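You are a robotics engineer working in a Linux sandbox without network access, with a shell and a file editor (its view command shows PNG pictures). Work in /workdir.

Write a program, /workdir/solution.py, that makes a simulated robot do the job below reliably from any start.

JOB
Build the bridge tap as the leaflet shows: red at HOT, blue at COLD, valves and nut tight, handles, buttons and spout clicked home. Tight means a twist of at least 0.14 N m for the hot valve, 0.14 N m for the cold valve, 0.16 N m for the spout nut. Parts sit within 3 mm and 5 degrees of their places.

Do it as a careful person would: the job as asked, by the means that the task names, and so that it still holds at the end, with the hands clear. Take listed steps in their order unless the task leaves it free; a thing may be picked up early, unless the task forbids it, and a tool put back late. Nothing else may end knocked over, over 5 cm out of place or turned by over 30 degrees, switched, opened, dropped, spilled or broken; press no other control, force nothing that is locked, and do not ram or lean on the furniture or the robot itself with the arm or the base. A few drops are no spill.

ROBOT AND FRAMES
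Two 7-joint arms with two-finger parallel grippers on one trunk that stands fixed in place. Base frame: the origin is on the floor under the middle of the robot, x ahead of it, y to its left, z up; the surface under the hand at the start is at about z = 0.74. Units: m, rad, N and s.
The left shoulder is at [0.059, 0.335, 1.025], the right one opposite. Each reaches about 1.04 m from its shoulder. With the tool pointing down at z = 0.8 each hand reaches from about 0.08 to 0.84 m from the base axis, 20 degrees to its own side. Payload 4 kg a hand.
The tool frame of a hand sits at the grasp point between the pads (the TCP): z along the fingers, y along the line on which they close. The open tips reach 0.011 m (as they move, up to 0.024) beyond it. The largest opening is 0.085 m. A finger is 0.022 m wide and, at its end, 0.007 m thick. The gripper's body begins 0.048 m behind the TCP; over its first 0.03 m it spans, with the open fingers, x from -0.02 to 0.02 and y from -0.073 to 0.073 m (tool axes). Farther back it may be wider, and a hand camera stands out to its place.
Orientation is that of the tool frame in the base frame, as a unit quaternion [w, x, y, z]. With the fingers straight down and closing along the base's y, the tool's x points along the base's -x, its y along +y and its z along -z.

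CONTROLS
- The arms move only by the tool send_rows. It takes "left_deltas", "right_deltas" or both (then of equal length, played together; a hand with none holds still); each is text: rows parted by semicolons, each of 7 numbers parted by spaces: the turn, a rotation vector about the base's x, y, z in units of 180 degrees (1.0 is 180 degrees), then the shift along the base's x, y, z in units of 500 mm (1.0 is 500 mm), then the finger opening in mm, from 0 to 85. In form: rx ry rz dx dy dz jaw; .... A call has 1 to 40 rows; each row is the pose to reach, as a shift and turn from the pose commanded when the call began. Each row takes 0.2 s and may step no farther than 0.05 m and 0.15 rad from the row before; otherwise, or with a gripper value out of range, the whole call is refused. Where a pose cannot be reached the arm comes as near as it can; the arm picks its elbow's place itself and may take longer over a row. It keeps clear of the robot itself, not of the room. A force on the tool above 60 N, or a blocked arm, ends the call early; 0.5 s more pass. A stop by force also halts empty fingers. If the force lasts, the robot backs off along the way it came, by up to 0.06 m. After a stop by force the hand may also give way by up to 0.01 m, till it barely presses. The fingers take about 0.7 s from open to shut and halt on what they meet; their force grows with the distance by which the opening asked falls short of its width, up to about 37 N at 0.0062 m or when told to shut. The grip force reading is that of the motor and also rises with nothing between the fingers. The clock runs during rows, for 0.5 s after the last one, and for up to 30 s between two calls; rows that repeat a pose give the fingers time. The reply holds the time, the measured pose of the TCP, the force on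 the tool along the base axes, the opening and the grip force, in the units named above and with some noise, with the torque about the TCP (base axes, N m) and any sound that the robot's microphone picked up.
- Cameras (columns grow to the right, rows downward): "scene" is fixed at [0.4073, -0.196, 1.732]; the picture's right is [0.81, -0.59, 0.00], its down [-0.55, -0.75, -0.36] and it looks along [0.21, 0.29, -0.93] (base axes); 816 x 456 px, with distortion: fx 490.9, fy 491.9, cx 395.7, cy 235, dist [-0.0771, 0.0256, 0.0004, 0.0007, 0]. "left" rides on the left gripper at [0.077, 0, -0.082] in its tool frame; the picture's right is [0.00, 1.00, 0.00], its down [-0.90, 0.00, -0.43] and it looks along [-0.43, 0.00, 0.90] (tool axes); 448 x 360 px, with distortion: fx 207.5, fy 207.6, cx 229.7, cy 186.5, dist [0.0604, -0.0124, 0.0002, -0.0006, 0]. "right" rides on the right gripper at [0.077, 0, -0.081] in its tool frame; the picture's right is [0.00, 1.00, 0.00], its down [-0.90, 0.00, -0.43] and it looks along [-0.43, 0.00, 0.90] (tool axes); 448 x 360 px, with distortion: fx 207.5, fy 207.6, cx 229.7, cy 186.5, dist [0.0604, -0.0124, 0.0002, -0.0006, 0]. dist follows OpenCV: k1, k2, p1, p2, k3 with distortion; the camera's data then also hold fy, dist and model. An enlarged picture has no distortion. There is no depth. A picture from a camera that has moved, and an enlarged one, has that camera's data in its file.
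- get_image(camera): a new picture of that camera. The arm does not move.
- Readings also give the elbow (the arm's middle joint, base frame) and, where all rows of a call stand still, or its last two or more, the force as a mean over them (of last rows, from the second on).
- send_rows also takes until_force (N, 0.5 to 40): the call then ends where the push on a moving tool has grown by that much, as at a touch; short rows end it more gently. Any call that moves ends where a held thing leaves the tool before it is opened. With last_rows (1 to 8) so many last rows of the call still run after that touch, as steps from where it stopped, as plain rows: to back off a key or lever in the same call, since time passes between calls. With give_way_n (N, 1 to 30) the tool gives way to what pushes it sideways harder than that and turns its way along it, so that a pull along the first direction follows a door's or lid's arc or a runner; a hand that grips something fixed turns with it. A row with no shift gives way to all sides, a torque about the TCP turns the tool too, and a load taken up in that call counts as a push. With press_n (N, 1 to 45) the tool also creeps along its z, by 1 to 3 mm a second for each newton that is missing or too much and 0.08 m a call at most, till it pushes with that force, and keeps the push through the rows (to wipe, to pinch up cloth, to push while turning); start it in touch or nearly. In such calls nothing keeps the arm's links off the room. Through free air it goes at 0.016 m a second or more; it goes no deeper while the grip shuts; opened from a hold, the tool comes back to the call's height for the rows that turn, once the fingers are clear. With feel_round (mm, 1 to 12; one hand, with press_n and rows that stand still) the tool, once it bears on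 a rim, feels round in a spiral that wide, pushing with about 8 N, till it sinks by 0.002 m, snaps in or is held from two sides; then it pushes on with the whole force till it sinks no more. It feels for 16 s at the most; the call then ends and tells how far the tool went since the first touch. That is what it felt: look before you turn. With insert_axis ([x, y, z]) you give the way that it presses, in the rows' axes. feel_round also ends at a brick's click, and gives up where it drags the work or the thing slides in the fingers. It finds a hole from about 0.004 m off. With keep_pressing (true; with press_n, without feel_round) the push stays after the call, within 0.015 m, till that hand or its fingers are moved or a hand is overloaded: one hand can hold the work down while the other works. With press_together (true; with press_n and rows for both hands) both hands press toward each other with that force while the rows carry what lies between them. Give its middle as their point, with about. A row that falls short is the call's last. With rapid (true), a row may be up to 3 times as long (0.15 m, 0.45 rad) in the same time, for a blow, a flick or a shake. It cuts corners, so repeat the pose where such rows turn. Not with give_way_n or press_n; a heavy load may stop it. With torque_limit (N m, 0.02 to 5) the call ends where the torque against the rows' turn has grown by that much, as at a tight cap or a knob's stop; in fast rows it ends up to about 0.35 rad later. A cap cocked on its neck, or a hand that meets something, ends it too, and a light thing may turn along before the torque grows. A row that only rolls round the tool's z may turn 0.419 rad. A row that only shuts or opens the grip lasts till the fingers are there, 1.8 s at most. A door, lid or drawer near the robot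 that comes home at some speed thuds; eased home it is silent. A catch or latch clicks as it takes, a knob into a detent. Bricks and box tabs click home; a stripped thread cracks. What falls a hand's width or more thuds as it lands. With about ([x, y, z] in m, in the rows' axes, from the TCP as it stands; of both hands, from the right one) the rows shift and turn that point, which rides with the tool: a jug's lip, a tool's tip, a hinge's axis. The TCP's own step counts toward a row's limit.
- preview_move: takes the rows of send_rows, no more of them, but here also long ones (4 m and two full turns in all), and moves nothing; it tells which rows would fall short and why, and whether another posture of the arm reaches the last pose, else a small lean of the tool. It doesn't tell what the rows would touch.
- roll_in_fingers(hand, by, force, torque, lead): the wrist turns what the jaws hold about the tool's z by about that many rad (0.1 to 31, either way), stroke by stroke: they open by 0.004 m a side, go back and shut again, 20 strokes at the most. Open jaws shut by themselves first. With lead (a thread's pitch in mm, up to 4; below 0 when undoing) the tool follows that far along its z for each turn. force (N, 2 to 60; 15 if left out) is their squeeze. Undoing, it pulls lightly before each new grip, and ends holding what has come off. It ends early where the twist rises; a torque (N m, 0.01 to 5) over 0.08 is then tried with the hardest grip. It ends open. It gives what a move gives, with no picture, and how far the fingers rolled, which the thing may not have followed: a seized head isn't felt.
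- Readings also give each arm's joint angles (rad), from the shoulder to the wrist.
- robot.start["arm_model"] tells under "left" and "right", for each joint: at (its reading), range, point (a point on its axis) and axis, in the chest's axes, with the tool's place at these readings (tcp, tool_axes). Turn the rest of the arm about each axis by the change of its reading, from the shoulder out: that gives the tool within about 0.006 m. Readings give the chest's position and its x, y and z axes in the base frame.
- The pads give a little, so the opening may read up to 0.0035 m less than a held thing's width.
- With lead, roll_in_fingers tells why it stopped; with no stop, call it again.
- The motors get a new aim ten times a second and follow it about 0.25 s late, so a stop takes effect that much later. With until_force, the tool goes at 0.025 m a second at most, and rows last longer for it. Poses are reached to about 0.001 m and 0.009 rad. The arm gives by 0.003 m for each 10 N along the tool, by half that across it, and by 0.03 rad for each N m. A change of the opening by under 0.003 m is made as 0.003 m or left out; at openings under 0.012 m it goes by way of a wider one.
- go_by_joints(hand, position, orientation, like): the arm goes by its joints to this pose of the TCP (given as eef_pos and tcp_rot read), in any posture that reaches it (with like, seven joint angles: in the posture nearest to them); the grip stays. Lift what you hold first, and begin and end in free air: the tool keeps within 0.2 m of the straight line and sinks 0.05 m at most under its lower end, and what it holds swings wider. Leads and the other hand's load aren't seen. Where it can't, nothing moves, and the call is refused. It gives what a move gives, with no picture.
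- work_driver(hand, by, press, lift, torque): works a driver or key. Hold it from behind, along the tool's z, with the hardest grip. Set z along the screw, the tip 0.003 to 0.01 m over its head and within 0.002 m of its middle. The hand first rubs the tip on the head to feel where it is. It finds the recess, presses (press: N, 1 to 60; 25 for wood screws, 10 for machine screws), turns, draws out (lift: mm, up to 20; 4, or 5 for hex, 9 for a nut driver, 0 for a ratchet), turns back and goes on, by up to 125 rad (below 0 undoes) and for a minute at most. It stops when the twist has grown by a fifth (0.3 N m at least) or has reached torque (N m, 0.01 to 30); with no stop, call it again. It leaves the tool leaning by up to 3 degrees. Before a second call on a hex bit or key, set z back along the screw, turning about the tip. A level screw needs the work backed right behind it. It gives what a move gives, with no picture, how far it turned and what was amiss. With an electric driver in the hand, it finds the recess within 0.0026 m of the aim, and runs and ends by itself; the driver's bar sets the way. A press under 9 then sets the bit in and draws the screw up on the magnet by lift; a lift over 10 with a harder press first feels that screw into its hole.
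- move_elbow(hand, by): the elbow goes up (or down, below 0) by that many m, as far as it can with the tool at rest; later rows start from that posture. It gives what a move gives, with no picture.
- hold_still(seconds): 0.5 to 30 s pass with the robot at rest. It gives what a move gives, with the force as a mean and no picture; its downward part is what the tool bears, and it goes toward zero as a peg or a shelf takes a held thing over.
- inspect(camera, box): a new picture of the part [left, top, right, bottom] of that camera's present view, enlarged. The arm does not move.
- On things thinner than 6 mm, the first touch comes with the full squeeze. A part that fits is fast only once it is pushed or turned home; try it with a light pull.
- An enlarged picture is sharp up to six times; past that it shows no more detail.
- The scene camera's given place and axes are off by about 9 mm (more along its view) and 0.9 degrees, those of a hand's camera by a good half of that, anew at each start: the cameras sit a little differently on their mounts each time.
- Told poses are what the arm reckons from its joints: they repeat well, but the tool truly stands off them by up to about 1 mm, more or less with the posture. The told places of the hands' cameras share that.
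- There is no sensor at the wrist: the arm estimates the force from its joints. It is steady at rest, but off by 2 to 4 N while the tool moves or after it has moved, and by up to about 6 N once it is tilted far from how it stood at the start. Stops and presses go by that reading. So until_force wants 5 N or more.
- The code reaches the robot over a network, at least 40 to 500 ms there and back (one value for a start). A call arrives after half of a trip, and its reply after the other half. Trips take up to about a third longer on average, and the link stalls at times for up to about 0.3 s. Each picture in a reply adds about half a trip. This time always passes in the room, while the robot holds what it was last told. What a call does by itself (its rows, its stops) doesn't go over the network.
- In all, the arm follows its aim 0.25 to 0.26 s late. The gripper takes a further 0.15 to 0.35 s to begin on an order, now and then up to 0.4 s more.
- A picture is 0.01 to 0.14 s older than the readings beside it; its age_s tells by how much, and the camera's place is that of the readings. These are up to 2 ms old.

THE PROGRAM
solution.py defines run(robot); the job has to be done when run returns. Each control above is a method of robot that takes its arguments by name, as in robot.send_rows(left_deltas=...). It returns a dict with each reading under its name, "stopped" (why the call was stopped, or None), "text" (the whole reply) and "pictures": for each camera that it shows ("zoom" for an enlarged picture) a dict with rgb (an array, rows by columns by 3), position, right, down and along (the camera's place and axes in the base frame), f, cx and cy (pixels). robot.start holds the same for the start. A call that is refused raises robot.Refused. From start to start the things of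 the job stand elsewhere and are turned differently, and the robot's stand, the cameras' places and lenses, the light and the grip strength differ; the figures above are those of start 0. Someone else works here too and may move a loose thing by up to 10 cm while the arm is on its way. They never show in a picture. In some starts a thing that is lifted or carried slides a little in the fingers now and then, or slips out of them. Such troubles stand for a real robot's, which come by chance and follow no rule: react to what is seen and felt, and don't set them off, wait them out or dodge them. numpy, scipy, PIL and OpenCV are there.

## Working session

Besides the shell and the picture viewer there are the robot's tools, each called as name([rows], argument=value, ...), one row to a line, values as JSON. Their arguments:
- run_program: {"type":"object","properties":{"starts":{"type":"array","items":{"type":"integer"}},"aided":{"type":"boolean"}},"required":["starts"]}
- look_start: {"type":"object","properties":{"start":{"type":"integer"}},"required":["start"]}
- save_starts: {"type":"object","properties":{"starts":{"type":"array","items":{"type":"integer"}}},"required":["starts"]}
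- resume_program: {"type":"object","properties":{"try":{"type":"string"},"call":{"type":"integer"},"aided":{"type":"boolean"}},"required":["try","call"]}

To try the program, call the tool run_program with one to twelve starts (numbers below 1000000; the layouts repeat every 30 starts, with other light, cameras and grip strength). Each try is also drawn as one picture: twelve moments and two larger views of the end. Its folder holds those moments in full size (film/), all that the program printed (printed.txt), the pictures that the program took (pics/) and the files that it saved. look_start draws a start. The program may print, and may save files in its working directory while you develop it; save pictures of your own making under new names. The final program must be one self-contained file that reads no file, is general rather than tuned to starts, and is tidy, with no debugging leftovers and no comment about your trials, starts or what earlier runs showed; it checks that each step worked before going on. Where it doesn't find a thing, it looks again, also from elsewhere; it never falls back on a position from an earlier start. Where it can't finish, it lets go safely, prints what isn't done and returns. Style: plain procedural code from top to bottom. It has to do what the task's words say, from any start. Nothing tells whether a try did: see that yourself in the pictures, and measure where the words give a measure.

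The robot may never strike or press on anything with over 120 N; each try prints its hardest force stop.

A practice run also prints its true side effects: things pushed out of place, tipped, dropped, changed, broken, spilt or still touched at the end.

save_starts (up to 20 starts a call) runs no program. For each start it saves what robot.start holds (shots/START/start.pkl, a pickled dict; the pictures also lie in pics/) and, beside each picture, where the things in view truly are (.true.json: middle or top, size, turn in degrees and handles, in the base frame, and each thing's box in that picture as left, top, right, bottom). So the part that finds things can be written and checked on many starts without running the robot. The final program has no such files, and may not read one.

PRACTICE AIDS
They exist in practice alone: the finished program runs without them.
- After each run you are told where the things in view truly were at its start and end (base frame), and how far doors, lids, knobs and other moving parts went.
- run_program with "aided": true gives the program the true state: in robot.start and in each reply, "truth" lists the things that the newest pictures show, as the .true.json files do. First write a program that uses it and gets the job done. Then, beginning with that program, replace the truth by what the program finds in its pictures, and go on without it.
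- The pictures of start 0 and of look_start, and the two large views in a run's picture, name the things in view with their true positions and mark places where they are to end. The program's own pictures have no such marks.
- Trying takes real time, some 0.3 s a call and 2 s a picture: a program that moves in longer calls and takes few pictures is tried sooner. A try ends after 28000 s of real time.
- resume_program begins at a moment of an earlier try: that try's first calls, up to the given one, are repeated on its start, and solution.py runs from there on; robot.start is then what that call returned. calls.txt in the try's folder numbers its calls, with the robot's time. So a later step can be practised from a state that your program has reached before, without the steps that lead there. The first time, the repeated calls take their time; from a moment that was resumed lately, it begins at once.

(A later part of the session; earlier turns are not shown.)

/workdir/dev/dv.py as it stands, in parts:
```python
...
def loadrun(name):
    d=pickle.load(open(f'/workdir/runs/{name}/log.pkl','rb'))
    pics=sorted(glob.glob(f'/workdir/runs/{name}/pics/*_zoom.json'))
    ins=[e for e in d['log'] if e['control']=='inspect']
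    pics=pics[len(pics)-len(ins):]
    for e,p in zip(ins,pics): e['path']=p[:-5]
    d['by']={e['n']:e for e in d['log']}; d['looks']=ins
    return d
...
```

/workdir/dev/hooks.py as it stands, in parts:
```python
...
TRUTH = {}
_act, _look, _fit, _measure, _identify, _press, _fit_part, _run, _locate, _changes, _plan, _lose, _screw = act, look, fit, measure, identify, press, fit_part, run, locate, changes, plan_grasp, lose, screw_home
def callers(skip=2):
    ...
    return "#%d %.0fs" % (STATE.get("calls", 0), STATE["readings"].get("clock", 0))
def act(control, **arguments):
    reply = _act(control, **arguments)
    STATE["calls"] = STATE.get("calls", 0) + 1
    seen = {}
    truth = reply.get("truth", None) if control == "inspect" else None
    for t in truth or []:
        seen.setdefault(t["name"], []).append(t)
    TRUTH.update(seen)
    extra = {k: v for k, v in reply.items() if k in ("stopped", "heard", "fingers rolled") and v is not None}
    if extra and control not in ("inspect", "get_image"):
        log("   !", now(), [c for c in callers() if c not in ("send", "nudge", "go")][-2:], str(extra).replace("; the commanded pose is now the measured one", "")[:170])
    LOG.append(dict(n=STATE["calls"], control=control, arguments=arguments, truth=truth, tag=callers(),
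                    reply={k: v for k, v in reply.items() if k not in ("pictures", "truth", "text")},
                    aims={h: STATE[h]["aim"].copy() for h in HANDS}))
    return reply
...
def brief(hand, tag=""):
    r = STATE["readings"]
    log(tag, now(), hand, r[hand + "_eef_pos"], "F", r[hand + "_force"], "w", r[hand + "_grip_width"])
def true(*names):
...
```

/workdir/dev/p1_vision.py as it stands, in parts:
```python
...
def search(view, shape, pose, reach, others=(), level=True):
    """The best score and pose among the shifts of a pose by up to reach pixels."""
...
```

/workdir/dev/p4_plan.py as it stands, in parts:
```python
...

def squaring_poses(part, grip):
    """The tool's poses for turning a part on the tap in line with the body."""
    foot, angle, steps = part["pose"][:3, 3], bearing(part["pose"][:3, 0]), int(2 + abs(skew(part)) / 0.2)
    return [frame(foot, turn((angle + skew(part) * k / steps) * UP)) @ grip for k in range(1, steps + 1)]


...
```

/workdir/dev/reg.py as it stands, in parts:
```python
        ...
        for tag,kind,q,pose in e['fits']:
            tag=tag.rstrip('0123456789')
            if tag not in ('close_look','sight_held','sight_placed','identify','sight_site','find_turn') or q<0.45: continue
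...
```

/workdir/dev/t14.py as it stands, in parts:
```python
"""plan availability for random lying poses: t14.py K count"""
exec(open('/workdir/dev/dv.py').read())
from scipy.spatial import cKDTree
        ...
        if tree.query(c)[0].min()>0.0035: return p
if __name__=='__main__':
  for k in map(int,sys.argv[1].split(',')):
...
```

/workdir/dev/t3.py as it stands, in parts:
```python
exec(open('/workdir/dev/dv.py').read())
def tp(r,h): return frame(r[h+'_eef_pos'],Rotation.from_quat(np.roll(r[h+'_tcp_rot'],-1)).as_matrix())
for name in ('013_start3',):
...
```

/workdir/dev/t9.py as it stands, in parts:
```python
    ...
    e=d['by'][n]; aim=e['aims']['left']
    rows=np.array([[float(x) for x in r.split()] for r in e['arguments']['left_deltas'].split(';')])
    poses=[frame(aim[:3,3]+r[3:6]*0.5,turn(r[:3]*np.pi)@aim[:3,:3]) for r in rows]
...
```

run_program(starts=[100,101,102,103,104,105], aided=true)

```text
start 100: the program ran to its end; ended at 1681 s after 794 calls; force stops 0; side effects: none; picture: runs/023_start100/film.png
truly, at the start (base frame, m): valve shroud middle [0.595, 0.27, 0.763], turned -90.0 degrees; valve shroud middle [0.675, 0.27, 0.763], turned -90.0 degrees; bearing ring middle [0.755, 0.27, 0.755], turned -90.0 degrees; hot valve middle [0.66, 0.18, 0.783], turned -90.0 degrees; hot handle middle [0.595, -0.28, 0.764], turned -90.0 degrees; hot button middle [0.765, 0.18, 0.775], turned -90.0 degrees; cold valve middle [0.595, 0.18, 0.783], turned -90.0 degrees; cold handle middle [0.695, -0.28, 0.764], turned -70.0 degrees; cold button middle [0.715, 0.18, 0.775], turned -90.0 degrees; spout nut middle [0.57, -0.185, 0.759], turned -90.0 degrees; swivel spout middle [0.82, -0.074, 0.828], turned 180.0 degrees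; tap body middle [0.665, 0.0, 0.792], turned -90.0 degrees; tap board middle [0.685, 0.0, 0.761], turned -90.0 degrees
truly, at the end (base frame, m): valve shroud middle [0.665, 0.075, 0.825], turned 113.0 degrees; valve shroud middle [0.673, 0.272, 0.772], turned 165.0 degrees; bearing ring middle [0.666, 0.0, 0.821], turned 35.0 degrees; hot valve middle [0.666, 0.075, 0.823], turned 165.0 degrees; hot handle middle [0.666, 0.075, 0.852], turned -90.0 degrees; hot button middle [0.666, 0.075, 0.867], turned -119.0 degrees; cold valve middle [0.665, -0.075, 0.823], turned 180.0 degrees; cold handle middle [0.695, -0.28, 0.764], turned -70.0 degrees; cold button middle [0.715, 0.18, 0.775], turned -90.0 degrees; spout nut middle [0.665, 0.0, 0.833], turned -60.0 degrees; swivel spout middle [0.611, 0.001, 0.889], turned -91.0 degrees
FAILED shroud #466 975s
END #794 1681s ++-+++-+-++

start 101: the program ran to its end; ended at 2075 s after 1022 calls; force stops 0; side effects: none; picture: runs/023_start101/film.png
truly, at the start (base frame, m): valve shroud middle [0.595, 0.27, 0.763], turned -90.0 degrees; valve shroud middle [0.675, 0.27, 0.763], turned -90.0 degrees; bearing ring middle [0.755, 0.27, 0.755], turned -90.0 degrees; hot valve middle [0.66, 0.18, 0.783], turned -90.0 degrees; hot handle middle [0.595, -0.28, 0.764], turned -90.0 degrees; hot button middle [0.765, 0.18, 0.775], turned -90.0 degrees; cold valve middle [0.595, 0.18, 0.783], turned -90.0 degrees; cold handle middle [0.695, -0.28, 0.764], turned -70.0 degrees; cold button middle [0.715, 0.18, 0.775], turned -90.0 degrees; spout nut middle [0.57, -0.185, 0.759], turned -90.0 degrees; swivel spout middle [0.82, -0.073, 0.828], turned 180.0 degrees; tap body middle [0.665,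 0.0, 0.792], turned -90.0 degrees; tap board middle [0.685, 0.0, 0.761], turned -90.0 degrees
truly, at the end (base frame, m): valve shroud middle [0.664, -0.073, 0.825], turned -111.0 degrees; valve shroud middle [0.66, 0.077, 0.825], turned 29.0 degrees; bearing ring middle [0.663, 0.002, 0.821], turned 24.0 degrees; hot valve middle [0.66, 0.077, 0.823], turned -27.0 degrees; hot handle middle [0.66, 0.077, 0.852], turned -88.0 degrees; hot button middle [0.721, 0.14, 0.759], turned 109.0 degrees; cold valve middle [0.664, -0.073, 0.823], turned -62.0 degrees; cold handle middle [0.664, -0.073, 0.852], turned -89.0 degrees; cold button middle [0.664, -0.073, 0.867], turned -82.0 degrees; spout nut middle [0.662, 0.002, 0.833], turned -71.0 degrees; swivel spout middle [0.608, 0.0, 0.889], turned -88.0 degrees
FAILED button #766 1491s
END #1022 2075s +++++++++-+

start 102: the program ran to its end; ended at 2818 s after 1169 calls; force stops 12, the hardest at 92 N; side effects: none; picture: runs/023_start102/film.png
truly, at the start (base frame, m): valve shroud middle [0.595, 0.27, 0.763], turned -90.0 degrees; valve shroud middle [0.675, 0.27, 0.763], turned -90.0 degrees; bearing ring middle [0.755, 0.27, 0.755], turned -90.0 degrees; hot valve middle [0.66, 0.18, 0.783], turned -90.0 degrees; hot handle middle [0.595, -0.28, 0.764], turned -90.0 degrees; hot button middle [0.765, 0.18, 0.775], turned -90.0 degrees; cold valve middle [0.595, 0.18, 0.783], turned -90.0 degrees; cold handle middle [0.695, -0.28, 0.764], turned -70.0 degrees; cold button middle [0.715, 0.18, 0.775], turned -90.0 degrees; spout nut middle [0.57, -0.185, 0.759], turned -90.0 degrees; swivel spout middle [0.82, -0.074, 0.828], turned 180.0 degrees; tap body middle [0.665,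 0.0, 0.792], turned -90.0 degrees; tap board middle [0.685, 0.0, 0.761], turned -90.0 degrees
truly, at the end (base frame, m): valve shroud middle [0.665, -0.075, 0.825], turned -112.0 degrees; valve shroud middle [0.665, 0.075, 0.825], turned -120.0 degrees; bearing ring middle [0.665, 0.0, 0.821], turned -103.0 degrees; hot valve middle [0.665, 0.075, 0.823], turned 18.0 degrees; hot handle middle [0.665, 0.075, 0.852], turned -89.0 degrees; hot button middle [0.674, 0.149, 0.759], turned 67.0 degrees; cold valve middle [0.665, -0.075, 0.823], turned -71.0 degrees; cold handle middle [0.471, -0.052, 0.753], turned -44.0 degrees; cold button middle [0.715, 0.18, 0.775], turned -90.0 degrees; spout nut middle [0.665, 0.0, 0.833], turned -71.0 degrees; swivel spout middle [0.611, 0.0, 0.889], turned -90.0 degrees
FAILED handle #770 1936s
FAILED button #1023 2471s
END #1169 2818s ++++++-+--+

start 103: the program ran to its end; ended at 1924 s after 1001 calls; force stops 0; side effects: none; picture: runs/023_start103/film.png
truly, at the start (base frame, m): valve shroud middle [0.595, 0.27, 0.763], turned -90.0 degrees; valve shroud middle [0.675, 0.27, 0.763], turned -90.0 degrees; bearing ring middle [0.755, 0.27, 0.755], turned -90.0 degrees; hot valve middle [0.66, 0.18, 0.783], turned -90.0 degrees; hot handle middle [0.595, -0.28, 0.764], turned -90.0 degrees; hot button middle [0.765, 0.18, 0.775], turned -90.0 degrees; cold valve middle [0.595, 0.18, 0.783], turned -90.0 degrees; cold handle middle [0.695, -0.28, 0.764], turned -70.0 degrees; cold button middle [0.715, 0.18, 0.775], turned -90.0 degrees; spout nut middle [0.57, -0.185, 0.759], turned -90.0 degrees; swivel spout middle [0.82, -0.074, 0.828], turned 180.0 degrees; tap body middle [0.665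, 0.0, 0.792], turned -90.0 degrees; tap board middle [0.685, 0.0, 0.761], turned -90.0 degrees
truly, at the end (base frame, m): valve shroud middle [0.665, 0.074, 0.825], turned -107.0 degrees; valve shroud middle [0.676, 0.268, 0.772], turned -15.0 degrees; bearing ring middle [0.665, 0.0, 0.821], turned 172.0 degrees; hot valve middle [0.665, 0.075, 0.823], turned -52.0 degrees; hot handle middle [0.665, 0.075, 0.852], turned -89.0 degrees; hot button middle [0.665, 0.075, 0.867], turned 110.0 degrees; cold valve middle [0.665, -0.075, 0.823], turned -91.0 degrees; cold handle middle [0.695, -0.28, 0.764], turned -70.0 degrees; cold button middle [0.715, 0.18, 0.775], turned -90.0 degrees; spout nut middle [0.665, 0.0, 0.833], turned -77.0 degrees; swivel spout middle [0.784, -0.084, 0.783], turned 93.0 degrees
FAILED shroud #526 1004s
FAILED spout #1000 1921s
END #1001 1924s ++-+++-+-+-

start 104: the program ran to its end; ended at 2363 s after 985 calls; force stops 0; side effects: none; picture: runs/023_start104/film.png
truly, at the start (base frame, m): valve shroud middle [0.595, 0.27, 0.763], turned -90.0 degrees; valve shroud middle [0.675, 0.27, 0.763], turned -90.0 degrees; bearing ring middle [0.755, 0.27, 0.755], turned -90.0 degrees; hot valve middle [0.66, 0.18, 0.783], turned -90.0 degrees; hot handle middle [0.595, -0.28, 0.764], turned -90.0 degrees; hot button middle [0.765, 0.18, 0.775], turned -90.0 degrees; cold valve middle [0.595, 0.18, 0.783], turned -90.0 degrees; cold handle middle [0.695, -0.28, 0.764], turned -70.0 degrees; cold button middle [0.715, 0.18, 0.775], turned -90.0 degrees; spout nut middle [0.57, -0.185, 0.759], turned -90.0 degrees; swivel spout middle [0.82, -0.074, 0.828], turned 180.0 degrees; tap body middle [0.665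, 0.0, 0.792], turned -90.0 degrees; tap board middle [0.685, 0.0, 0.761], turned -90.0 degrees
truly, at the end (base frame, m): valve shroud middle [0.665, -0.075, 0.825], turned 115.0 degrees; valve shroud middle [0.665, 0.074, 0.825], turned -39.0 degrees; bearing ring middle [0.666, -0.001, 0.821], turned 122.0 degrees; hot valve middle [0.665, 0.075, 0.823], turned -54.0 degrees; hot handle middle [0.665, 0.075, 0.852], turned -88.0 degrees; hot button middle [0.68, 0.147, 0.763], turned 130.0 degrees; cold valve middle [0.665, -0.075, 0.823], turned -11.0 degrees; cold handle middle [0.665, -0.075, 0.852], turned -86.0 degrees; cold button middle [0.665, -0.075, 0.867], turned 3.0 degrees; spout nut middle [0.665, 0.0, 0.833], turned 41.0 degrees; swivel spout middle [0.677, 0.023, 0.796], turned -101.0 degrees
truly, parts that move: hinge adjusting screw turns from 0 (shut) to 360 (open) degrees: 0 at the start, 0 to 0 on the way, 0 at the end; top wide island unit drawer slides from 0 (shut) to 475 (open) mm: 0 at the start, 0 to 0 on the way, 0 at the end; second wide island unit drawer slides from 0 (shut) to 475 (open) mm: 0 at the start, 0 to 0 on the way, 0 at the end
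FAILED button #862 2073s
FAILED spout #984 2359s
END #985 2363s +++++++++--

start 105: the program ran to its end; ended at 2035 s after 1010 calls; force stops 1, the hardest at 65 N; side effects: mt hot valve was dropped, not set down; mt hot handle was dropped, not set down; mt spout was dropped, not set down; picture: runs/023_start105/film.png
truly, at the start (base frame, m): valve shroud middle [0.595, 0.27, 0.763], turned -90.0 degrees; valve shroud middle [0.675, 0.27, 0.763], turned -90.0 degrees; bearing ring middle [0.755, 0.27, 0.755], turned -90.0 degrees; hot valve middle [0.66, 0.18, 0.783], turned -90.0 degrees; hot handle middle [0.595, -0.28, 0.764], turned -90.0 degrees; hot button middle [0.765, 0.18, 0.775], turned -90.0 degrees; cold valve middle [0.595, 0.18, 0.783], turned -90.0 degrees; cold handle middle [0.695, -0.28, 0.764], turned -70.0 degrees; cold button middle [0.715, 0.18, 0.775], turned -90.0 degrees; spout nut middle [0.57, -0.185, 0.759], turned -90.0 degrees; swivel spout middle [0.82, -0.073, 0.828], turned 180.0 degrees; tap body middle [0.665, 0.0, 0.792], turned -90.0 degrees
truly, at the end (base frame, m): valve shroud middle [0.665, 0.074, 0.825], turned 57.0 degrees; valve shroud middle [0.666, -0.075, 0.825], turned -134.0 degrees; bearing ring middle [0.665, 0.0, 0.821], turned 165.0 degrees; hot valve middle [0.666, 0.074, 0.823], turned -74.0 degrees; hot handle middle [0.666, 0.074, 0.852], turned -91.0 degrees; hot button middle [0.666, 0.074, 0.867], turned 30.0 degrees; cold valve middle [0.665, -0.076, 0.823], turned -92.0 degrees; cold handle middle [0.665, -0.076, 0.852], turned -88.0 degrees; cold button middle [0.69, 0.139, 0.76], turned -88.0 degrees; spout nut middle [0.666, -0.001, 0.833], turned -75.0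 degrees; swivel spout middle [0.611, -0.001, 0.889], turned -90.0 degrees
FAILED button #781 1526s
END #1010 2034s ++++++++-++
```

```bash
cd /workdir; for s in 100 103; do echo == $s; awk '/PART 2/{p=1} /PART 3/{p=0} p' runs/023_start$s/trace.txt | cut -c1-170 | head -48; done
```

```text
== 100
PART 2 shroud blue #227 518s
  plan proper_grips delivery_cost [0.037 0.043] ('left', 'lean 0.12 cam 0.12 tilt 0.12 twist 0.11') cpu 0.3
  close_look   #233 527s shroud q 0.85 [674.4 268.5 750.1] tilt 0>-0 yaw -0.0 | [0.675, 0.27, 0.763] 0.751 y-90.0 t0
   ! #237 534s ['line_up', 'travel'] {'heard': 'thud'}
  DROP #238 536s shroud row 6 of 14 foot [0.66  0.173 0.863]
  LOST #240 539s shroud [0.66  0.173 0.784] ['bring'] [0.0, 0.0852]
  CHANGES #244 544s [[0.667, 0.262], [0.658, 0.24]]
  CHANGES #244 544s [[0.667, 0.262], [0.663, 0.181], [0.846, -0.01], [0.864, -0.086], [0.597, 0.18], [0.674, 0.081], [0.618, 0.083], [0.675, -0.077]]
  best_pose    #248 549s shroud q 0.79 [664.2 262.4 773.9] tilt 180>0 yaw 180.0 | [0.665, 0.263, 0.763] 0.751 y96.0 t180
  LOCATE #248 549s shroud [0.658 0.24  0.762] found cpu 4
  plan proper_grips delivery_cost None None cpu 0.2
  plan any_grips None (np.float64(0.0246), np.float64(0.043000000000000003)) ('left', 'lean 2.39 cam -0.69 tilt 0.75 twist -0.14') cpu 0.9
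  close_look   #250 556s shroud q 0.75 [664.8 262.3 773.9] tilt 180>0 yaw -179.9 | [0.665, 0.263, 0.763] 0.751 y96.0 t180
  release ('[675.6 281.6 775.9] tilt 94>-105 yaw -28.6', 'tool tilt 0.75') cpu 0.2
  LOST #255 568s shroud [0.672 0.27  0.749] ['put_down'] [0.0405, 0.0852]
  CHANGES #261 578s [[0.673, 0.265], [0.689, 0.205]]
  CHANGES #261 578s [[0.672, 0.263], [0.661, 0.18], [0.864, -0.086], [0.595, 0.178], [0.674, 0.081], [0.86, -0.115], [0.618, 0.086], [0.675, -0.077]]
  best_pose    #265 584s shroud q 0.39 [655.6 210.9 780.2] tilt 69>-89 yaw -95.8 | [0.671, 0.272, 0.772] 0.748 y165.0 t90
  best_pose    #269 595s shroud q 0.36 [647.8 200.1 762.2] tilt 91>-89 yaw 89.1 | [0.671, 0.272, 0.772] 0.748 y165.0 t90
  LOCATE #269 595s shroud [0.689 0.205 0.762] none cpu 11
  best_pose    #273 606s shroud q 0.58 [672.8 284.3 771.4] tilt 91>-104 yaw 74.0 | [0.671, 0.272, 0.772] 0.748 y165.0 t90
  best_pose    #277 616s shroud q 0.65 [672.6 284.3 771.2] tilt 91>-105 yaw 74.1 | [0.671, 0.272, 0.772] 0.748 y165.0 t90
  LOCATE #277 616s shroud [0.672 0.27  0.749] found cpu 10
  plan proper_grips delivery_cost [0.037 0.043] ('left', 'lean 1.10 cam 0.89 tilt 0.48 twist -1.70') cpu 0.2
  close_look   #279 625s shroud q 0.85 [671.6 283.9 771.2] tilt 91>-105 yaw 73.9 | [0.671, 0.272, 0.772] 0.748 y165.0 t90
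  sight_held1  #286 637s shroud q 0.80 [621.8 -65.3 877.2] tilt 1>-0 yaw -14.6 | [0.622, -0.065, 0.889] 0.876 y-112.0 t1
  sight_site   #287 637s site   q 0.00 [664.4 -74.5 750.1] tilt 0>0 yaw 0.5 | [0.665, 0.0, 0.792] 0.751 y-90.0 t0
  sight_held1  #290 640s shroud q 0.78 [621.1 -63.3 876.3] tilt 0>-0 yaw -14.6 | [0.621, -0.063, 0.888] 0.876 y-112.0 t0
  sight_site   #291 640s site   q 0.00 [664.3 -74.7 750.1] tilt 0>0 yaw 0.5 | [0.665, 0.0, 0.792] 0.751 y-90.0 t0
  sight_held1  #294 643s shroud q 0.77 [621.5 -63.4 876.6] tilt 0>0 yaw -14.6 | [0.621, -0.063, 0.889] 0.877 y-112.0 t0
  sight_site   #295 643s site   q 0.00 [664.4 -74.5 750.1] tilt 0>0 yaw 0.5 | [0.665, 0.0, 0.792] 0.751 y-90.0 t0
  LOST #298 651s shroud [0.668 0.272 0.75 ] ['put_down'] [0.0405, 0.0852]
  find_tap     #306 657s site   q 0.66 [664.1   0.1 750.1] tilt 0>-0 yaw 0.6 | [0.665, 0.0, 0.792] 0.751 y-90.0 t0
  CHANGES #310 666s [[0.672, 0.266], [0.693, 0.207]]
  CHANGES #310 666s [[0.672, 0.266], [0.661, 0.18], [0.864, -0.086], [0.595, 0.178], [0.674, 0.081], [0.86, -0.115], [0.618, 0.086], [0.675, -0.077]]
  best_pose    #314 672s shroud q 0.28 [701.8 245.9 800.7] tilt 90>-159 yaw -159.3 | [0.673, 0.272, 0.772] 0.746 y165.0 t90
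  LOCATE #314 672s shroud [0.693 0.207 0.762] none cpu 5
  best_pose    #318 682s shroud q 0.62 [672.6 283.8 773.6] tilt 91>-105 yaw 74.2 | [0.673, 0.272, 0.772] 0.746 y165.0 t90
  best_pose    #322 692s shroud q 0.60 [673.1 283.5 772.9] tilt 91>-105 yaw 73.8 | [0.673, 0.272, 0.772] 0.746 y165.0 t90
  LOCATE #322 692s shroud [0.668 0.272 0.75 ] found cpu 11
  plan proper_grips delivery_cost [0.037 0.043] ('right', 'lean 0.80 cam -0.72 tilt 0.78 twist 0.54') cpu 0.2
  close_look   #325 705s shroud q 0.76 [675.6 282.8 772.9] tilt 91>-105 yaw 73.3 | [0.673, 0.272, 0.772] 0.746 y165.0 t90
  sight_held1  #331 714s shroud q 0.72 [671.9 185.2 904.1] tilt 68>-93 yaw -93.2 | [0.672, 0.174, 0.906] 0.878 y171.0 t67
  sight_site   #332 714s site   q 0.00 [653.2 -60.8 750.1] tilt 0>0 yaw 0.6 | [0.665, 0.0, 0.792] 0.751 y-90.0 t0
  sight_held1  #335 717s shroud q 0.73 [671.3 184.3 912.7] tilt 68>-93 yaw -92.9 | [0.671, 0.173, 0.916] 0.887 y170.0 t67
  sight_site   #336 717s site   q 0.00 [671.7 -62.  750.1] tilt 0>0 yaw 0.6 | [0.665, 0.0, 0.792] 0.751 y-90.0 t0
  sight_held1  #339 720s shroud q 0.76 [670.  183.9 922.6] tilt 68>-93 yaw -92.7 | [0.67, 0.172, 0.925] 0.897 y170.0 t67
  sight_site   #340 720s site   q 0.00 [655.9 -61.9 750.1] tilt 0>0 yaw 0.6 | [0.665, 0.0, 0.792] 0.751 y-90.0 t0
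== 103
PART 2 shroud blue #275 526s
  plan proper_grips delivery_cost [0.037 0.043] ('left', 'lean 0.12 cam 0.12 tilt 0.12 twist 0.11') cpu 0.3
  close_look   #281 538s shroud q 0.89 [673.6 268.9 751. ] tilt 0>-0 yaw -0.0 | [0.675, 0.27, 0.763] 0.751 y-90.0 t0
   ! #285 544s ['line_up', 'travel'] {'heard': 'thud'}
  DROP #286 546s shroud row 6 of 14 foot [0.66  0.173 0.863]
  LOST #288 548s shroud [0.66  0.173 0.785] ['bring'] [0.0, 0.0848]
  CHANGES #292 552s [[0.677, 0.263], [0.635, 0.253]]
  CHANGES #292 552s [[0.677, 0.263], [0.635, 0.257], [0.661, 0.183], [0.599, 0.184], [0.851, -0.014], [0.674, 0.088], [0.868, -0.068], [0.685, 0.01], [0.858, -0.1], [0.67
  best_pose    #296 557s shroud q 0.61 [650.  264.6 776.4] tilt 179>-0 yaw -180.0 | [0.651, 0.265, 0.763] 0.751 y-170.0 t180
  best_pose    #300 568s shroud q 0.70 [649.5 263.8 776.5] tilt 180>0 yaw -180.0 | [0.651, 0.265, 0.763] 0.751 y-170.0 t180
  LOCATE #300 568s shroud [0.635 0.253 0.763] found cpu 11
  plan proper_grips delivery_cost None None cpu 0.2
  plan any_grips None (np.float64(0.0246), np.float64(0.043000000000000003)) ('left', 'lean 2.39 cam -0.68 tilt 0.75 twist 0.12') cpu 0.9
  close_look   #302 576s shroud q 0.83 [648.6 263.9 776.5] tilt 180>0 yaw -179.9 | [0.651, 0.265, 0.763] 0.751 y-170.0 t180
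  release ('[677.  280.8 776.5] tilt 94>-105 yaw -104.2', 'tool tilt 0.75') cpu 0.2
  LOST #307 587s shroud [0.673 0.269 0.75 ] ['put_down'] [0.0404, 0.0848]
  CHANGES #313 596s [[0.673, 0.266]]
  CHANGES #313 596s [[0.673, 0.266], [0.661, 0.183], [0.693, 0.139], [0.6, 0.186], [0.853, -0.016], [0.674, 0.088], [0.866, -0.075], [0.685, 0.01], [0.857, -0.105], [0.67
  best_pose    #317 601s shroud q 0.62 [675.1 280.8 777. ] tilt 91>-105 yaw 73.3 | [0.675, 0.269, 0.772] 0.746 y-15.0 t90
  best_pose    #321 611s shroud q 0.58 [674.4 280.7 777.9] tilt 90>-105 yaw 71.8 | [0.675, 0.269, 0.772] 0.746 y-15.0 t90
  LOCATE #321 611s shroud [0.673 0.269 0.75 ] found cpu 10
  plan proper_grips delivery_cost [0.037 0.043] ('left', 'lean 1.10 cam 0.89 tilt 0.48 twist -1.71') cpu 0.2
  close_look   #323 620s shroud q 0.82 [677.2 279.1 771.9] tilt 91>-105 yaw 72.9 | [0.675, 0.269, 0.772] 0.746 y-15.0 t90
  sight_held1  #329 630s shroud q 0.91 [622.7 -62.5 876.8] tilt 1>0 yaw -15.4 | [0.624, -0.062, 0.889] 0.877 y148.0 t1
  sight_site   #330 630s site   q 0.00 [660.7 -74.5 751. ] tilt 0>0 yaw -0.5 | [0.665, 0.0, 0.792] 0.751 y-90.0 t0
  sight_held1  #333 632s shroud q 0.87 [622.1 -62.1 877.9] tilt 0>0 yaw -15.4 | [0.624, -0.062, 0.891] 0.878 y148.0 t0
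  sight_site   #334 632s site   q 0.00 [662.1 -75.2 751. ] tilt 0>0 yaw -0.5 | [0.665, 0.0, 0.792] 0.751 y-90.0 t0
  sight_held1  #337 634s shroud q 0.88 [622.  -62.2 878.1] tilt 0>-0 yaw -15.9 | [0.624, -0.062, 0.891] 0.878 y147.0 t0
  sight_site   #338 634s site   q 0.00 [662.1 -75.2 751. ] tilt 0>0 yaw -0.5 | [0.665, 0.0, 0.792] 0.751 y-90.0 t0
  LOST #341 642s shroud [0.674 0.268 0.751] ['put_down'] [0.0396, 0.0848]
  find_tap     #349 648s site   q 0.77 [663.2  -0.7 751. ] tilt 0>-0 yaw -0.6 | [0.665, 0.0, 0.792] 0.751 y-90.0 t0
  CHANGES #353 656s [[0.672, 0.263], [0.848, -0.015]]
  CHANGES #353 656s [[0.672, 0.263], [0.661, 0.183], [0.6, 0.186], [0.851, -0.014], [0.674, 0.088], [0.862, -0.076], [0.685, 0.01], [0.674, -0.066], [0.705, -0.121]]
  best_pose    #357 662s shroud q 0.45 [854.3   4.6 753.8] tilt 76>-1 yaw 0.0 | [0.676, 0.269, 0.772] 0.745 y-15.0 t90
  best_pose    #361 678s shroud q 0.39 [853.9   3.8 754.4] tilt 78>-0 yaw 0.1 | [0.676, 0.269, 0.772] 0.745 y-15.0 t90
  LOCATE #361 678s shroud [ 0.848 -0.015  0.763] none cpu 15
  best_pose    #365 688s shroud q 0.61 [676.2 280.6 777.3] tilt 90>-106 yaw 64.7 | [0.676, 0.269, 0.772] 0.745 y-15.0 t90
  best_pose    #369 698s shroud q 0.61 [676.  280.4 777. ] tilt 91>-106 yaw 72.9 | [0.676, 0.269, 0.772] 0.745 y-15.0 t90
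  LOCATE #369 698s shroud [0.674 0.268 0.751] found cpu 10
  plan proper_grips delivery_cost [0.037 0.043] ('right', 'lean 0.80 cam -0.72 tilt 0.78 twist 0.53') cpu 0.1
  close_look   #372 710s shroud q 0.72 [679.5 281.1 771.5] tilt 90>-105 yaw 72.2 | [0.676, 0.269, 0.772] 0.745 y-15.0 t90
  sight_held4  #377 717s shroud q 0.64 [673.9 184.4 904.8] tilt 69>-94 yaw -92.5 | [0.673, 0.172, 0.906] 0.877 y45.0 t67
   SLID [ 2.2  0.5 -0.6] [-0.   1.8  0. ]
  sight_site   #378 717s site   q 0.00 [651.  -61.5 751. ] tilt 0>0 yaw -0.6 | [0.665, 0.0, 0.792] 0.751 y-90.0 t0
  sight_held4  #382 724s shroud q 0.68 [679.7 138.2 907.1] tilt 61>-125 yaw -129.4 | [0.673, 0.128, 0.91] 0.881 y18.0 t59
  sight_site   #383 724s site   q 0.00 [659.8 -56.3 751. ] tilt 0>0 yaw -0.6 | [0.665, 0.0, 0.792] 0.751 y-90.0 t0
  sight_held4  #386 728s shroud q 0.72 [679.  114.9 910.4] tilt 55>-138 yaw -141.8 | [0.671, 0.107, 0.915] 0.887 y9.0 t53
  sight_site   #387 728s site   q 0.00 [664.1 -55.  751. ] tilt 0>0 yaw -0.6 | [0.665, 0.0, 0.792] 0.751 y-90.0 t0
```

```bash
cd /workdir; cat > dev/tr.py <<'EOF'
"""compact trace: tr.py run_start part[,part] [max]"""
import sys,re
def short(l):
    l=l.strip(); n=re.search(r'#(\d+)',l); n=n.group(1) if n else ''
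    q=re.search(r' q (\d\.\d\d)',l); q=q.group(1)[1:] if q else ''
    w=l.split()[0]
    tru=re.search(r'\| \[(.*?)\] \S+ y\S+ t(\d+)',l); tru='T[%s t%s]'%(tru.group(1).replace('0.','.').replace(', ',' '),tru.group(2)) if tru else ''
    if w=='DROP': return 'DROP'
    if w=='CHANGES': return None
    if w=='best_pose': return 'b'+q
    if w=='LOCATE': return ('FOUND#'+n if 'found' in l else 'no')
    if w=='plan':
        m=re.search(r"\('(\w+)', 'lean (\S+) cam (\S+) tilt (\S+) twist (\S+)'",l)
        return ('P' if 'proper' in l else 'PINCH')+('sq' if 'squaring' in l else '')+('(%s l%s c%s t%s w%s)'%(m.group(1)[0],*m.groups()[1:]) if m else '-')
    if w=='close_look': return 'look#%s%s%s'%(n,q,tru)
    if w=='release': return 'rel'+(re.search(r'tilt (\d+)',l).group(1) if 'tilt' in l else '-')
    if w=='LOST': return 'LOST#%s:%s'%(n,re.search(r"\['(\w+)'\]",l).group(1))
    if w=='!': return '!#%s %s'%(n,re.sub(r"[{}'\[\]]",'',l[l.index('['):])[:70]) if 'thud' not in l and 'twist' not in l and 'torque' not in l else None
    if w.startswith('sight_'): return w[6:].rstrip('0123456789')+q
    if w=='press': return 'p%s%s'%(l.split()[1],re.search(r'foot \[(.*?)\]',l).group(1).replace("'",'').join('()'))
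    if w=='identify': return None
    if w=='SLID': return re.sub(r'\s+',' ',l)
    return w+q
def parts(run):
    out={}; k=None
    for l in open('/workdir/runs/%s/trace.txt'%run):
        if l.startswith('PART'): k=int(l.split()[1]); out[k]=[' '.join(l.split()[1:4])+':']
        elif k is not None and l.strip():
            s=short(l)
            if s: out[k].append(s)
    return out
if __name__=='__main__':
    mx=int(sys.argv[3]) if len(sys.argv)>3 else 1500
    for run in sys.argv[1].split(','):
        P=parts(run)
        for k in (P if sys.argv[2]=='all' else map(int,sys.argv[2].split(','))):
            if k in P: print(run[-3:],' '.join(P[k])[:mx])
EOF
python3 dev/tr.py 023_start101,023_start102,023_start104 9 700; python3 dev/tr.py 023_start105 8 700; python3 dev/tr.py 023_start102 6 1500;  python3 dev/tr.py 023_start100,023_start101,023_start102,023_start103,023_start104,023_start105 10 900
```

```text
101 9 button red: P(l l0.06 c0.06 t0.06 w-0.05) look#645.91T[.765 .18 .775 t0] DROP LOST#652:bring b.71 b.74 FOUND#664 P- PINCH(l l2.56 c0.55 t0.60 w1.85) look#666.20T[.72 .14 .759 t180] LOST#666:take b.73 FOUND#674 P- PINCH(l l2.51 c0.59 t0.60 w1.85) look#676.19T[.72 .14 .759 t180] LOST#676:take b.82 FOUND#684 P- PINCH(l l2.54 c0.57 t0.60 w1.85) look#686.17T[.72 .14 .759 t180] LOST#686:take b.82 FOUND#694 P- PINCH(l l2.55 c0.56 t0.60 w1.85) look#696.31T[.72 .14 .759 t180] LOST#696:take b.77 FOUND#704 P- PINCH(l l2.54 c0.56 t0.60 w1.85) look#706.17T[.72 .14 .759 t180] LOST#706:take b.84 FOUND#714 P- PINCH(l l2.55 c0.56 t0.60 w1.85) look#716.20T[.72 .14 .759 t180] LOST#716:take b.76 FOUND#724 P- 
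102 9 button red: P(l l0.06 c0.06 t0.06 w-0.05) look#838.84T[.765 .18 .775 t0] DROP LOST#845:bring b.54 b.50 no b.42 b.31 no b.37 no b.35 no b.33 no b.39 b.29 no b.44 b.36 no b.34 no b.31 no b.09 no b.39 b.35 no b.43 b.39 no b.41 !#939 come_over, travel stopped: stopped in row 7 (right hand): the arm was  b.35 no b.06 no !#947 come_over, travel stopped: stopped in row 5 (right hand): the force on b.20 no !#951 come_over, travel stopped: stopped in row 7 (right hand): the arm was  b.52 b.33 no find_turn.48 FAILED
104 9 button red: P(l l0.06 c0.06 t0.06 w-0.05) look#548.98T[.765 .18 .775 t0] DROP LOST#555:bring b.61 b.53 no b.37 no b.28 no b.41 b.56 no b.38 no b.24 no b.37 no b.15 no b.02 no b.01 no b.02 no b.18 no b.30 no b.45 b.33 no b.41 b.22 no P- PINCH- LOST#651:lay_better b.31 no b.36 no b.39 b.25 no b.72 b.63 FOUND#680 P- PINCH- LOST#680:lay_better b.37 no b.36 no b.30 no b.73 FOUND#701 P- PINCH- LOST#701:lay_better b.38 no b.34 no b.30 no b.72 FOUND#726 P- PINCH- LOST#726:lay_better b.38 b.27 no b.29 no b.71 b.57 no b.38 no b.34 no b.35 no b.15 no b.02 no b.02 no b.01 no b.21 no b.31 no b.44 b.38 no FAILED
105 8 button blue: P(l l0.12 c0.12 t0.12 w0.50) look#646.92T[.715 .18 .775 t0] DROP LOST#653:bring b.66 b.66 FOUND#665 P- PINCH- LOST#665:lay_better b.64 b.61 FOUND#677 P- PINCH- LOST#677:lay_better b.74 FOUND#685 P- PINCH- LOST#685:lay_better b.62 b.62 FOUND#697 P- PINCH- LOST#697:lay_better b.68 b.63 FOUND#709 P- PINCH- LOST#709:lay_better b.67 b.63 FOUND#721 P- PINCH- LOST#721:lay_better b.70 b.66 FOUND#733 P- PINCH- LOST#733:lay_better b.63 b.60 FOUND#745 P- PINCH- LOST#745:lay_better b.71 b.62 FOUND#757 P- PINCH- LOST#757:lay_better b.67 b.67 FOUND#769 P- PINCH- LOST#769:lay_better b.61 b.61 FOUND#781 P- PINCH- LOST#781:lay_better FAILED
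102 6 handle blue: P(r l0.00 c0.00 t0.00 w0.02) look#605.66T[.695 -.28 .764 t0] DROP LOST#612:bring b.63 b.62 FOUND#626 P- PINCH(r l1.93 c-0.93 t1.20 w-1.42) look#630.50T[.471 -.052 .753 t180] LOST#630:take b.66 b.54 no b.68 b.55 no b.21 no b.32 no !#667 come_over, travel stopped: stopped in row 5 (right hand): the force on !#669 come_over, travel stopped: stopped in row 5 (right hand): the arm was  b.24 no !#673 come_over, travel stopped: stopped in row 7 (right hand): the force on b.14 no b.69 b.49 no b.06 no b.21 no b.33 no b.13 no b.39 b.25 no b.39 b.34 no FAILED
100 10 spout None: P(r l0.80 c0.72 t0.82 w0.00) look#706.86T[.821 -.074 .828 t2] DROP LOST#713:bring b.57 b.72 FOUND#725 P- PINCH(r l1.75 c0.42 t0.45 w-0.19) look#727.68T[.845 -.103 .758 t89] !#730 close_on, go_exactly stopped: stopped in row 2 (right hand): the arm w !#731 close_on, let_go stopped: stopped in row 1 (right hand): the held thin LOST#732:take b.68 b.77 FOUND#744 P- PINCH(l l1.46 c-0.12 t0.60 w-0.06) look#747.87T[.842 -.097 .758 t89] rel89 LOST#752:put_down b.67 b.65 FOUND#766 P(r l1.00 c0.84 t0.61 w0.86) look#768.73T[.563 -.241 .762 t92] held.70 SLID [-0.8 -0.2 1.1] [ 4.4 -1.3 -2.5] site.74 p8(62.7) p15(62.5) !#786 press, press heard: snap p25(61.7) placed.72
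101 10 spout None: P(r l0.80 c0.72 t0.82 w-0.00) look#772.81T[.821 -.073 .828 t2] DROP LOST#779:bring b.66 b.71 FOUND#791 P- PINCH(l l1.60 c0.17 t0.45 w0.10) look#793.68T[.829 .104 .759 t87] !#798 close_on, let_go stopped: stopped in row 3 (left hand): the held thing LOST#798:take b.69 b.68 FOUND#810 P- PINCH(l l1.64 c0.45 t0.30 w-0.25) look#812.61T[.83 .106 .759 t86] !#817 close_on, let_go stopped: stopped in row 3 (left hand): the held thing LOST#817:take b.70 b.68 FOUND#829 P- PINCH(r l1.10 c-0.54 t0.60 w0.19) look#832.91T[.83 .106 .759 t86] rel90 LOST#841:put_down b.56 b.66 FOUND#855 P(r l1.10 c0.89 t0.52 w-2.42) look#857.78T[.651 -.259 .762 t92] held.41 held.44 held.44 LOST#884:put_down find_tap.69 b.58 b.66 FOUND#905 P(r l0.70 c-0.64 t0.93 w0.73) look#907.78T[.651 -.259 .762 t92] !#908 close_on, go_exactly stopped: stopped in row 3 (right hand): the arm w LOST#910:take b.58 b.66 FOUND#
102 10 spout None: P(r l0.80 c0.72 t0.84 w-0.00) look#1029.82T[.821 -.074 .828 t2] DROP LOST#1036:bring b.43 b.70 FOUND#1048 P- PINCH(r l2.04 c0.77 t0.45 w-0.24) look#1050.64T[.825 -.114 .763 t95] LOST#1054:take b.68 b.72 FOUND#1066 P- PINCH(r l1.95 c0.60 t0.45 w-0.56) look#1068.53T[.825 -.114 .763 t94] LOST#1073:take b.70 b.70 FOUND#1085 P- PINCH(r l1.94 c0.93 t0.30 w0.25) look#1087.71T[.825 -.115 .763 t95] !#1092 close_on, let_go stopped: stopped in row 3 (right hand): the held thin LOST#1092:take b.68 b.68 FOUND#1104 P- PINCH(r l2.55 c0.56 t0.90 w0.42) look#1106.71T[.825 -.115 .763 t95] rel91 !#1113 put_down, travel stopped: stopped in row 18 (right hand): the force on !#1114 lay_better, put_down stopped: "stopped in row 1 (right hand): the forc LOST#1114:put_down b.62 b.73 FOUND#1128 P(r l0.90 c0.78 t0.59 w0.74) look#1130.88T[.587 -.332 .759 t86] held.73 SLID [-0.5 0.4 2.6] [ 0.4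 -0.9 0.
103 10 spout None: P(r l0.80 c0.72 t0.82 w-0.01) look#905.74T[.822 -.074 .828 t2] DROP LOST#913:bring b.44 b.44 no b.48 b.44 no b.31 no b.19 no b.36 no FAILED
104 10 spout None: P(r l0.80 c0.72 t0.82 w-0.01) look#868.83T[.821 -.074 .828 t2] DROP LOST#875:bring b.41 b.44 no b.24 no b.56 b.43 no b.18 no b.40 b.50 no b.33 no FAILED
105 10 spout None: P(r l0.80 c0.72 t0.83 w-0.00) look#900.76T[.821 -.073 .828 t2] DROP LOST#907:bring b.39 b.42 no b.50 b.73 FOUND#928 P(l l1.30 c0.96 t0.28 w1.54) look#930.80T[.839 .124 .758 t89] LOST#935:take b.70 b.74 FOUND#947 P(l l1.30 c0.96 t0.28 w1.54) look#949.76T[.839 .124 .758 t89] held.76 site.82 p8(62.8) placed.60 Psq(l l0.70 c0.64 t0.69 w0.30) placed.69 Psq(r l0.70 c0.64 t0.68 w1.18) placed.73 Psq(r l0.70 c0.64 t0.68 w1.34) p15(62.8) !#1002 press, press heard: snap p25(61.5) placed.78
```

```bash
cd /workdir; cat > /tmp/t.py <<'EOF'
exec(open('/workdir/dev/dv.py').read())
for s in range(100,106):
    d=loadrun('023_start%d'%s)
    for e in d['log']:
        st=e['reply'].get('stopped')
        if st and 'torque' not in st and 'twist' not in st and 'until' not in st and 'touch' not in st:
            h='left' if 'left_deltas' in e['arguments'] else 'right'; r=e['reply']
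            R=Rotation.from_quat(np.roll(r[h+'_tcp_rot'],-1)).as_matrix()
            print(s,e['n'],[t for t in e['tag'] if t not in('send','go','nudge','act')][-3:],h,np.round(r[h+'_eef_pos'],3),'z',R[:,2].round(1),'w',r[h+'_grip_width'],'F',np.round(r[h+'_force']),st[st.find(':')+2:][:42])
EOF
python3 /tmp/t.py; grep -h DROP runs/023_start105/trace.txt | cut -c1-80 | head -12 | awk '{printf "%s %s | ", $4,$NF}'
```

```text
100 119 ['fit_part', 'bring', 'set_in'] right [0.647 0.07  0.836] z [ 1.   0.3 -0.1] w 0.0267 F [-1. -1.  6.] it sank and bears again, or is held from t
100 639 ['fit_part', 'bring', 'set_in'] left [0.664 0.076 0.881] z [ 0.1 -0.  -1. ] w 0.0231 F [-1. -2.  4.] it sank and bears again, or is held from t
100 730 ['take', 'close_on', 'go_exactly'] right [ 0.828 -0.028  0.776] z [ 0.6  0.  -0.8] w 0.0324 F [-3. -1.  5.] the arm was blocked; the commanded pose is
100 731 ['take', 'close_on', 'let_go'] right [ 0.829 -0.028  0.776] z [ 0.6  0.  -0.8] w 0.0321 F [-1. -2.  3.] the held thing left the tool; the commande
101 346 ['bring', 'line_up', 'travel'] left [0.627 0.105 0.897] z [ 0.1 -0.  -1. ] w 0.0 F [ 0.  0. -1.] the held thing left the tool; the commande
101 798 ['take', 'close_on', 'let_go'] left [0.8   0.049 0.777] z [ 0.6 -0.1 -0.8] w 0.0311 F [-0. -0. -0.] the held thing left the tool; the commande
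101 817 ['take', 'close_on', 'let_go'] left [0.789 0.061 0.778] z [ 0.4 -0.2 -0.9] w 0.0316 F [-1. -1.  0.] the held thing left the tool; the commande
101 908 ['take', 'close_on', 'go_exactly'] right [ 0.685 -0.294  0.808] z [ 0.5  0.6 -0.6] w 0.0328 F [ 2. -2. -2.] the arm was blocked; the commanded pose is
101 951 ['fit_part', 'bring', 'put_down'] right [ 0.71  -0.275  0.778] z [ 0.2  0.  -1. ] w 0.0176 F [2. 2. 1.] the force on the tool changed by as much a
101 988 ['fit_part', 'bring', 'set_in'] right [0.648 0.008 0.87 ] z [ 0.8 -0.4 -0.4] w 0.0179 F [1. 1. 5.] it sank and bears again, or is held from t
102 288 ['views_from', 'come_over', 'travel'] right [ 0.518 -0.414  0.863] z [ 0.2  0.  -1. ] w 0.0852 F [-6. -1. -0.] the force on the tool passed its limit at 
102 304 ['bring', 'line_up', 'travel'] left [0.658 0.219 0.85 ] z [ 0.  0. -1.] w 0.03 F [-3. -0.  0.] the held thing left the tool; the commande
102 323 ['views_from', 'come_over', 'travel'] right [ 0.519 -0.374  0.865] z [ 0.6  0.  -0.8] w 0.0852 F [-3.  2.  1.] the force on the tool passed its limit at 
102 325 ['views_from', 'come_over', 'travel'] right [ 0.525 -0.369  0.87 ] z [ 0.4 -0.  -0.9] w 0.0852 F [-4.  2.  3.] the force on the tool passed its limit at 
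102 341 ['views_from', 'come_over', 'travel'] right [ 0.515 -0.44   0.857] z [ 0.2 -0.  -1. ] w 0.0852 F [-4. -0.  1.] the force on the tool passed its limit at 
102 345 ['views_from', 'come_over', 'travel'] right [ 0.517 -0.409  0.876] z [ 0. -0. -1.] w 0.0852 F [-4.  0.  2.] the arm was blocked (hand on something out
102 363 ['views_from', 'come_over', 'travel'] right [ 0.513 -0.463  0.862] z [ 0.2 -0.  -1. ] w 0.0855 F [-2.  1.  3.] the force on the tool passed its limit at 
102 514 ['views_from', 'come_over', 'travel'] right [ 0.518 -0.383  0.878] z [ 0.  0. -1.] w 0.0852 F [-4.  0. -0.] the arm was blocked (hand on something out
102 518 ['views_from', 'come_over', 'travel'] right [ 0.52  -0.433  0.895] z [ 0.  0. -1.] w 0.0852 F [-5.  2. -0.] the arm was blocked (hand on something out
102 532 ['views_from', 'come_over', 'travel'] right [ 0.509 -0.447  0.877] z [ 0.4 -0.1 -0.9] w 0.0855 F [-6.  1.  2.] the force on the tool passed its limit at 
102 534 ['views_from', 'come_over', 'travel'] right [ 0.519 -0.437  0.888] z [-0. -0. -1.] w 0.0855 F [-3.  2.  2.] the arm was blocked (hand on something out
102 536 ['views_from', 'come_over', 'travel'] right [ 0.509 -0.444  0.877] z [ 0.3 -0.1 -0.9] w 0.0852 F [-4.  4.  0.] the force on the tool passed its limit at 
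102 538 ['views_from', 'come_over', 'travel'] right [ 0.512 -0.44   0.883] z [-0.1 -0.1 -1. ] w 0.0852 F [-2.  1. -0.] the arm was blocked (hand on something out
102 542 ['views_from', 'come_over', 'travel'] right [ 0.513 -0.45   0.855] z [ 0.1  0.  -1. ] w 0.0852 F [-3. -2.  3.] the force on the tool passed its limit at 
102 554 ['views_from', 'come_over', 'travel'] right [ 0.523 -0.457  0.879] z [ 0.  0. -1.] w 0.0852 F [-4.  1.  1.] the arm was blocked (hand on something out
102 667 ['views_from', 'come_over', 'travel'] right [ 0.514 -0.381  0.874] z [ 0.5  0.  -0.9] w 0.0852 F [-9.  6.  3.] the force on the tool passed its limit at 
102 669 ['views_from', 'come_over', 'travel'] right [ 0.516 -0.388  0.889] z [-0.  0. -1.] w 0.0861 F [-4.  2.  4.] the arm was blocked; the commanded pose is
102 673 ['views_from', 'come_over', 'travel'] right [ 0.521 -0.464  0.878] z [ 0.  0. -1.] w 0.0852 F [-6.  1.  2.] the force on the tool passed its limit at 
102 939 ['views_from', 'come_over', 'travel'] right [ 0.513 -0.412  0.858] z [ 0.1  0.  -1. ] w 0.0848 F [-3.  0.  0.] the arm was blocked (hand on something out
102 947 ['views_from', 'come_over', 'travel'] right [ 0.526 -0.429  0.835] z [ 0.4  0.  -0.9] w 0.0855 F [-9.  1.  7.] the force on the tool passed its limit at 
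102 951 ['views_from', 'come_over', 'travel'] right [ 0.518 -0.413  0.868] z [ 0.1  0.  -1. ] w 0.0848 F [-6.  2.  2.] the arm was blocked (hand on something out
102 1092 ['take', 'close_on', 'let_go'] right [ 0.788 -0.077  0.789] z [ 0.3  0.1 -1. ] w 0.0341 F [ 0.  2. -0.] the held thing left the tool; the commande
102 1113 ['lay_better', 'put_down', 'travel'] right [ 0.59  -0.362  0.88 ] z [ 0.7  0.3 -0.6] w 0.0175 F [-2.  3.  5.] the force on the tool passed its limit at 
102 1114 ['bring', 'lay_better', 'put_down'] right [ 0.589 -0.362  0.88 ] z [ 0.7  0.3 -0.6] w 0.0175 F [-2.  3.  2.] the force on the tool changed by as much a
103 72 ['fit_part', 'bring', 'lift'] left [0.66  0.179 0.832] z [ 0.  0. -1.] w 0.0081 F [ 0. -1. -1.] the held thing left the tool; the commande
103 76 ['fit_part', 'bring', 'put_down'] left [0.66  0.179 0.832] z [ 0.  0. -1.] w 0.0081 F [-1. -0.  1.] the force on the tool changed by as much a
103 118 ['fit_part', 'bring', 'lift'] left [0.66  0.18  0.832] z [-0. -0. -1.] w 0.0081 F [-0.  0. -0.] the held thing left the tool; the commande
103 122 ['fit_part', 'bring', 'put_down'] left [0.66  0.18  0.831] z [-0. -0. -1.] w 0.0081 F [-1.  0.  2.] the force on the tool changed by as much a
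103 191 ['fit_part', 'bring', 'lift'] left [0.593 0.18  0.832] z [ 0.1 -0.  -1. ] w 0.0081 F [ 0.  1. -1.] the held thing left the tool; the commande
103 195 ['fit_part', 'bring', 'put_down'] left [0.593 0.18  0.832] z [ 0.1 -0.  -1. ] w 0.0081 F [-1.  0.  0.] the force on the tool changed by as much a
103 852 ['fit_part', 'bring', 'set_in'] left [0.66  0.086 0.88 ] z [ 0.9 -0.5 -0.2] w 0.0216 F [ 0. -0.  2.] it sank and bears again, or is held from t
104 161 ['fit_part', 'bring', 'set_in'] left [ 0.644 -0.07   0.837] z [ 1.  -0.3 -0.1] w 0.0236 F [-1. -2. -1.] it sank and bears again, or is held from t
105 319 ['fit_part', 'bring', 'set_in'] right [ 0.659 -0.064  0.846] z [ 0.4 -0.6 -0.7] w 0.0268 F [1. 0. 0.] it sank and bears again, or is held from t
105 861 ['views_from', 'come_over', 'travel'] right [ 0.526 -0.362  0.886] z [ 0.6  0.2 -0.8] w 0.0848 F [2. 1. 1.] the force on the tool passed its limit at 
valve 0.837] | valve 0.842] | shroud 0.873] | shroud 0.877] | ring 0.868] | nut 0.817] | handle 0.867] | handle ] | button 0.881] | button 0.853] | spout 0.911] | 
```

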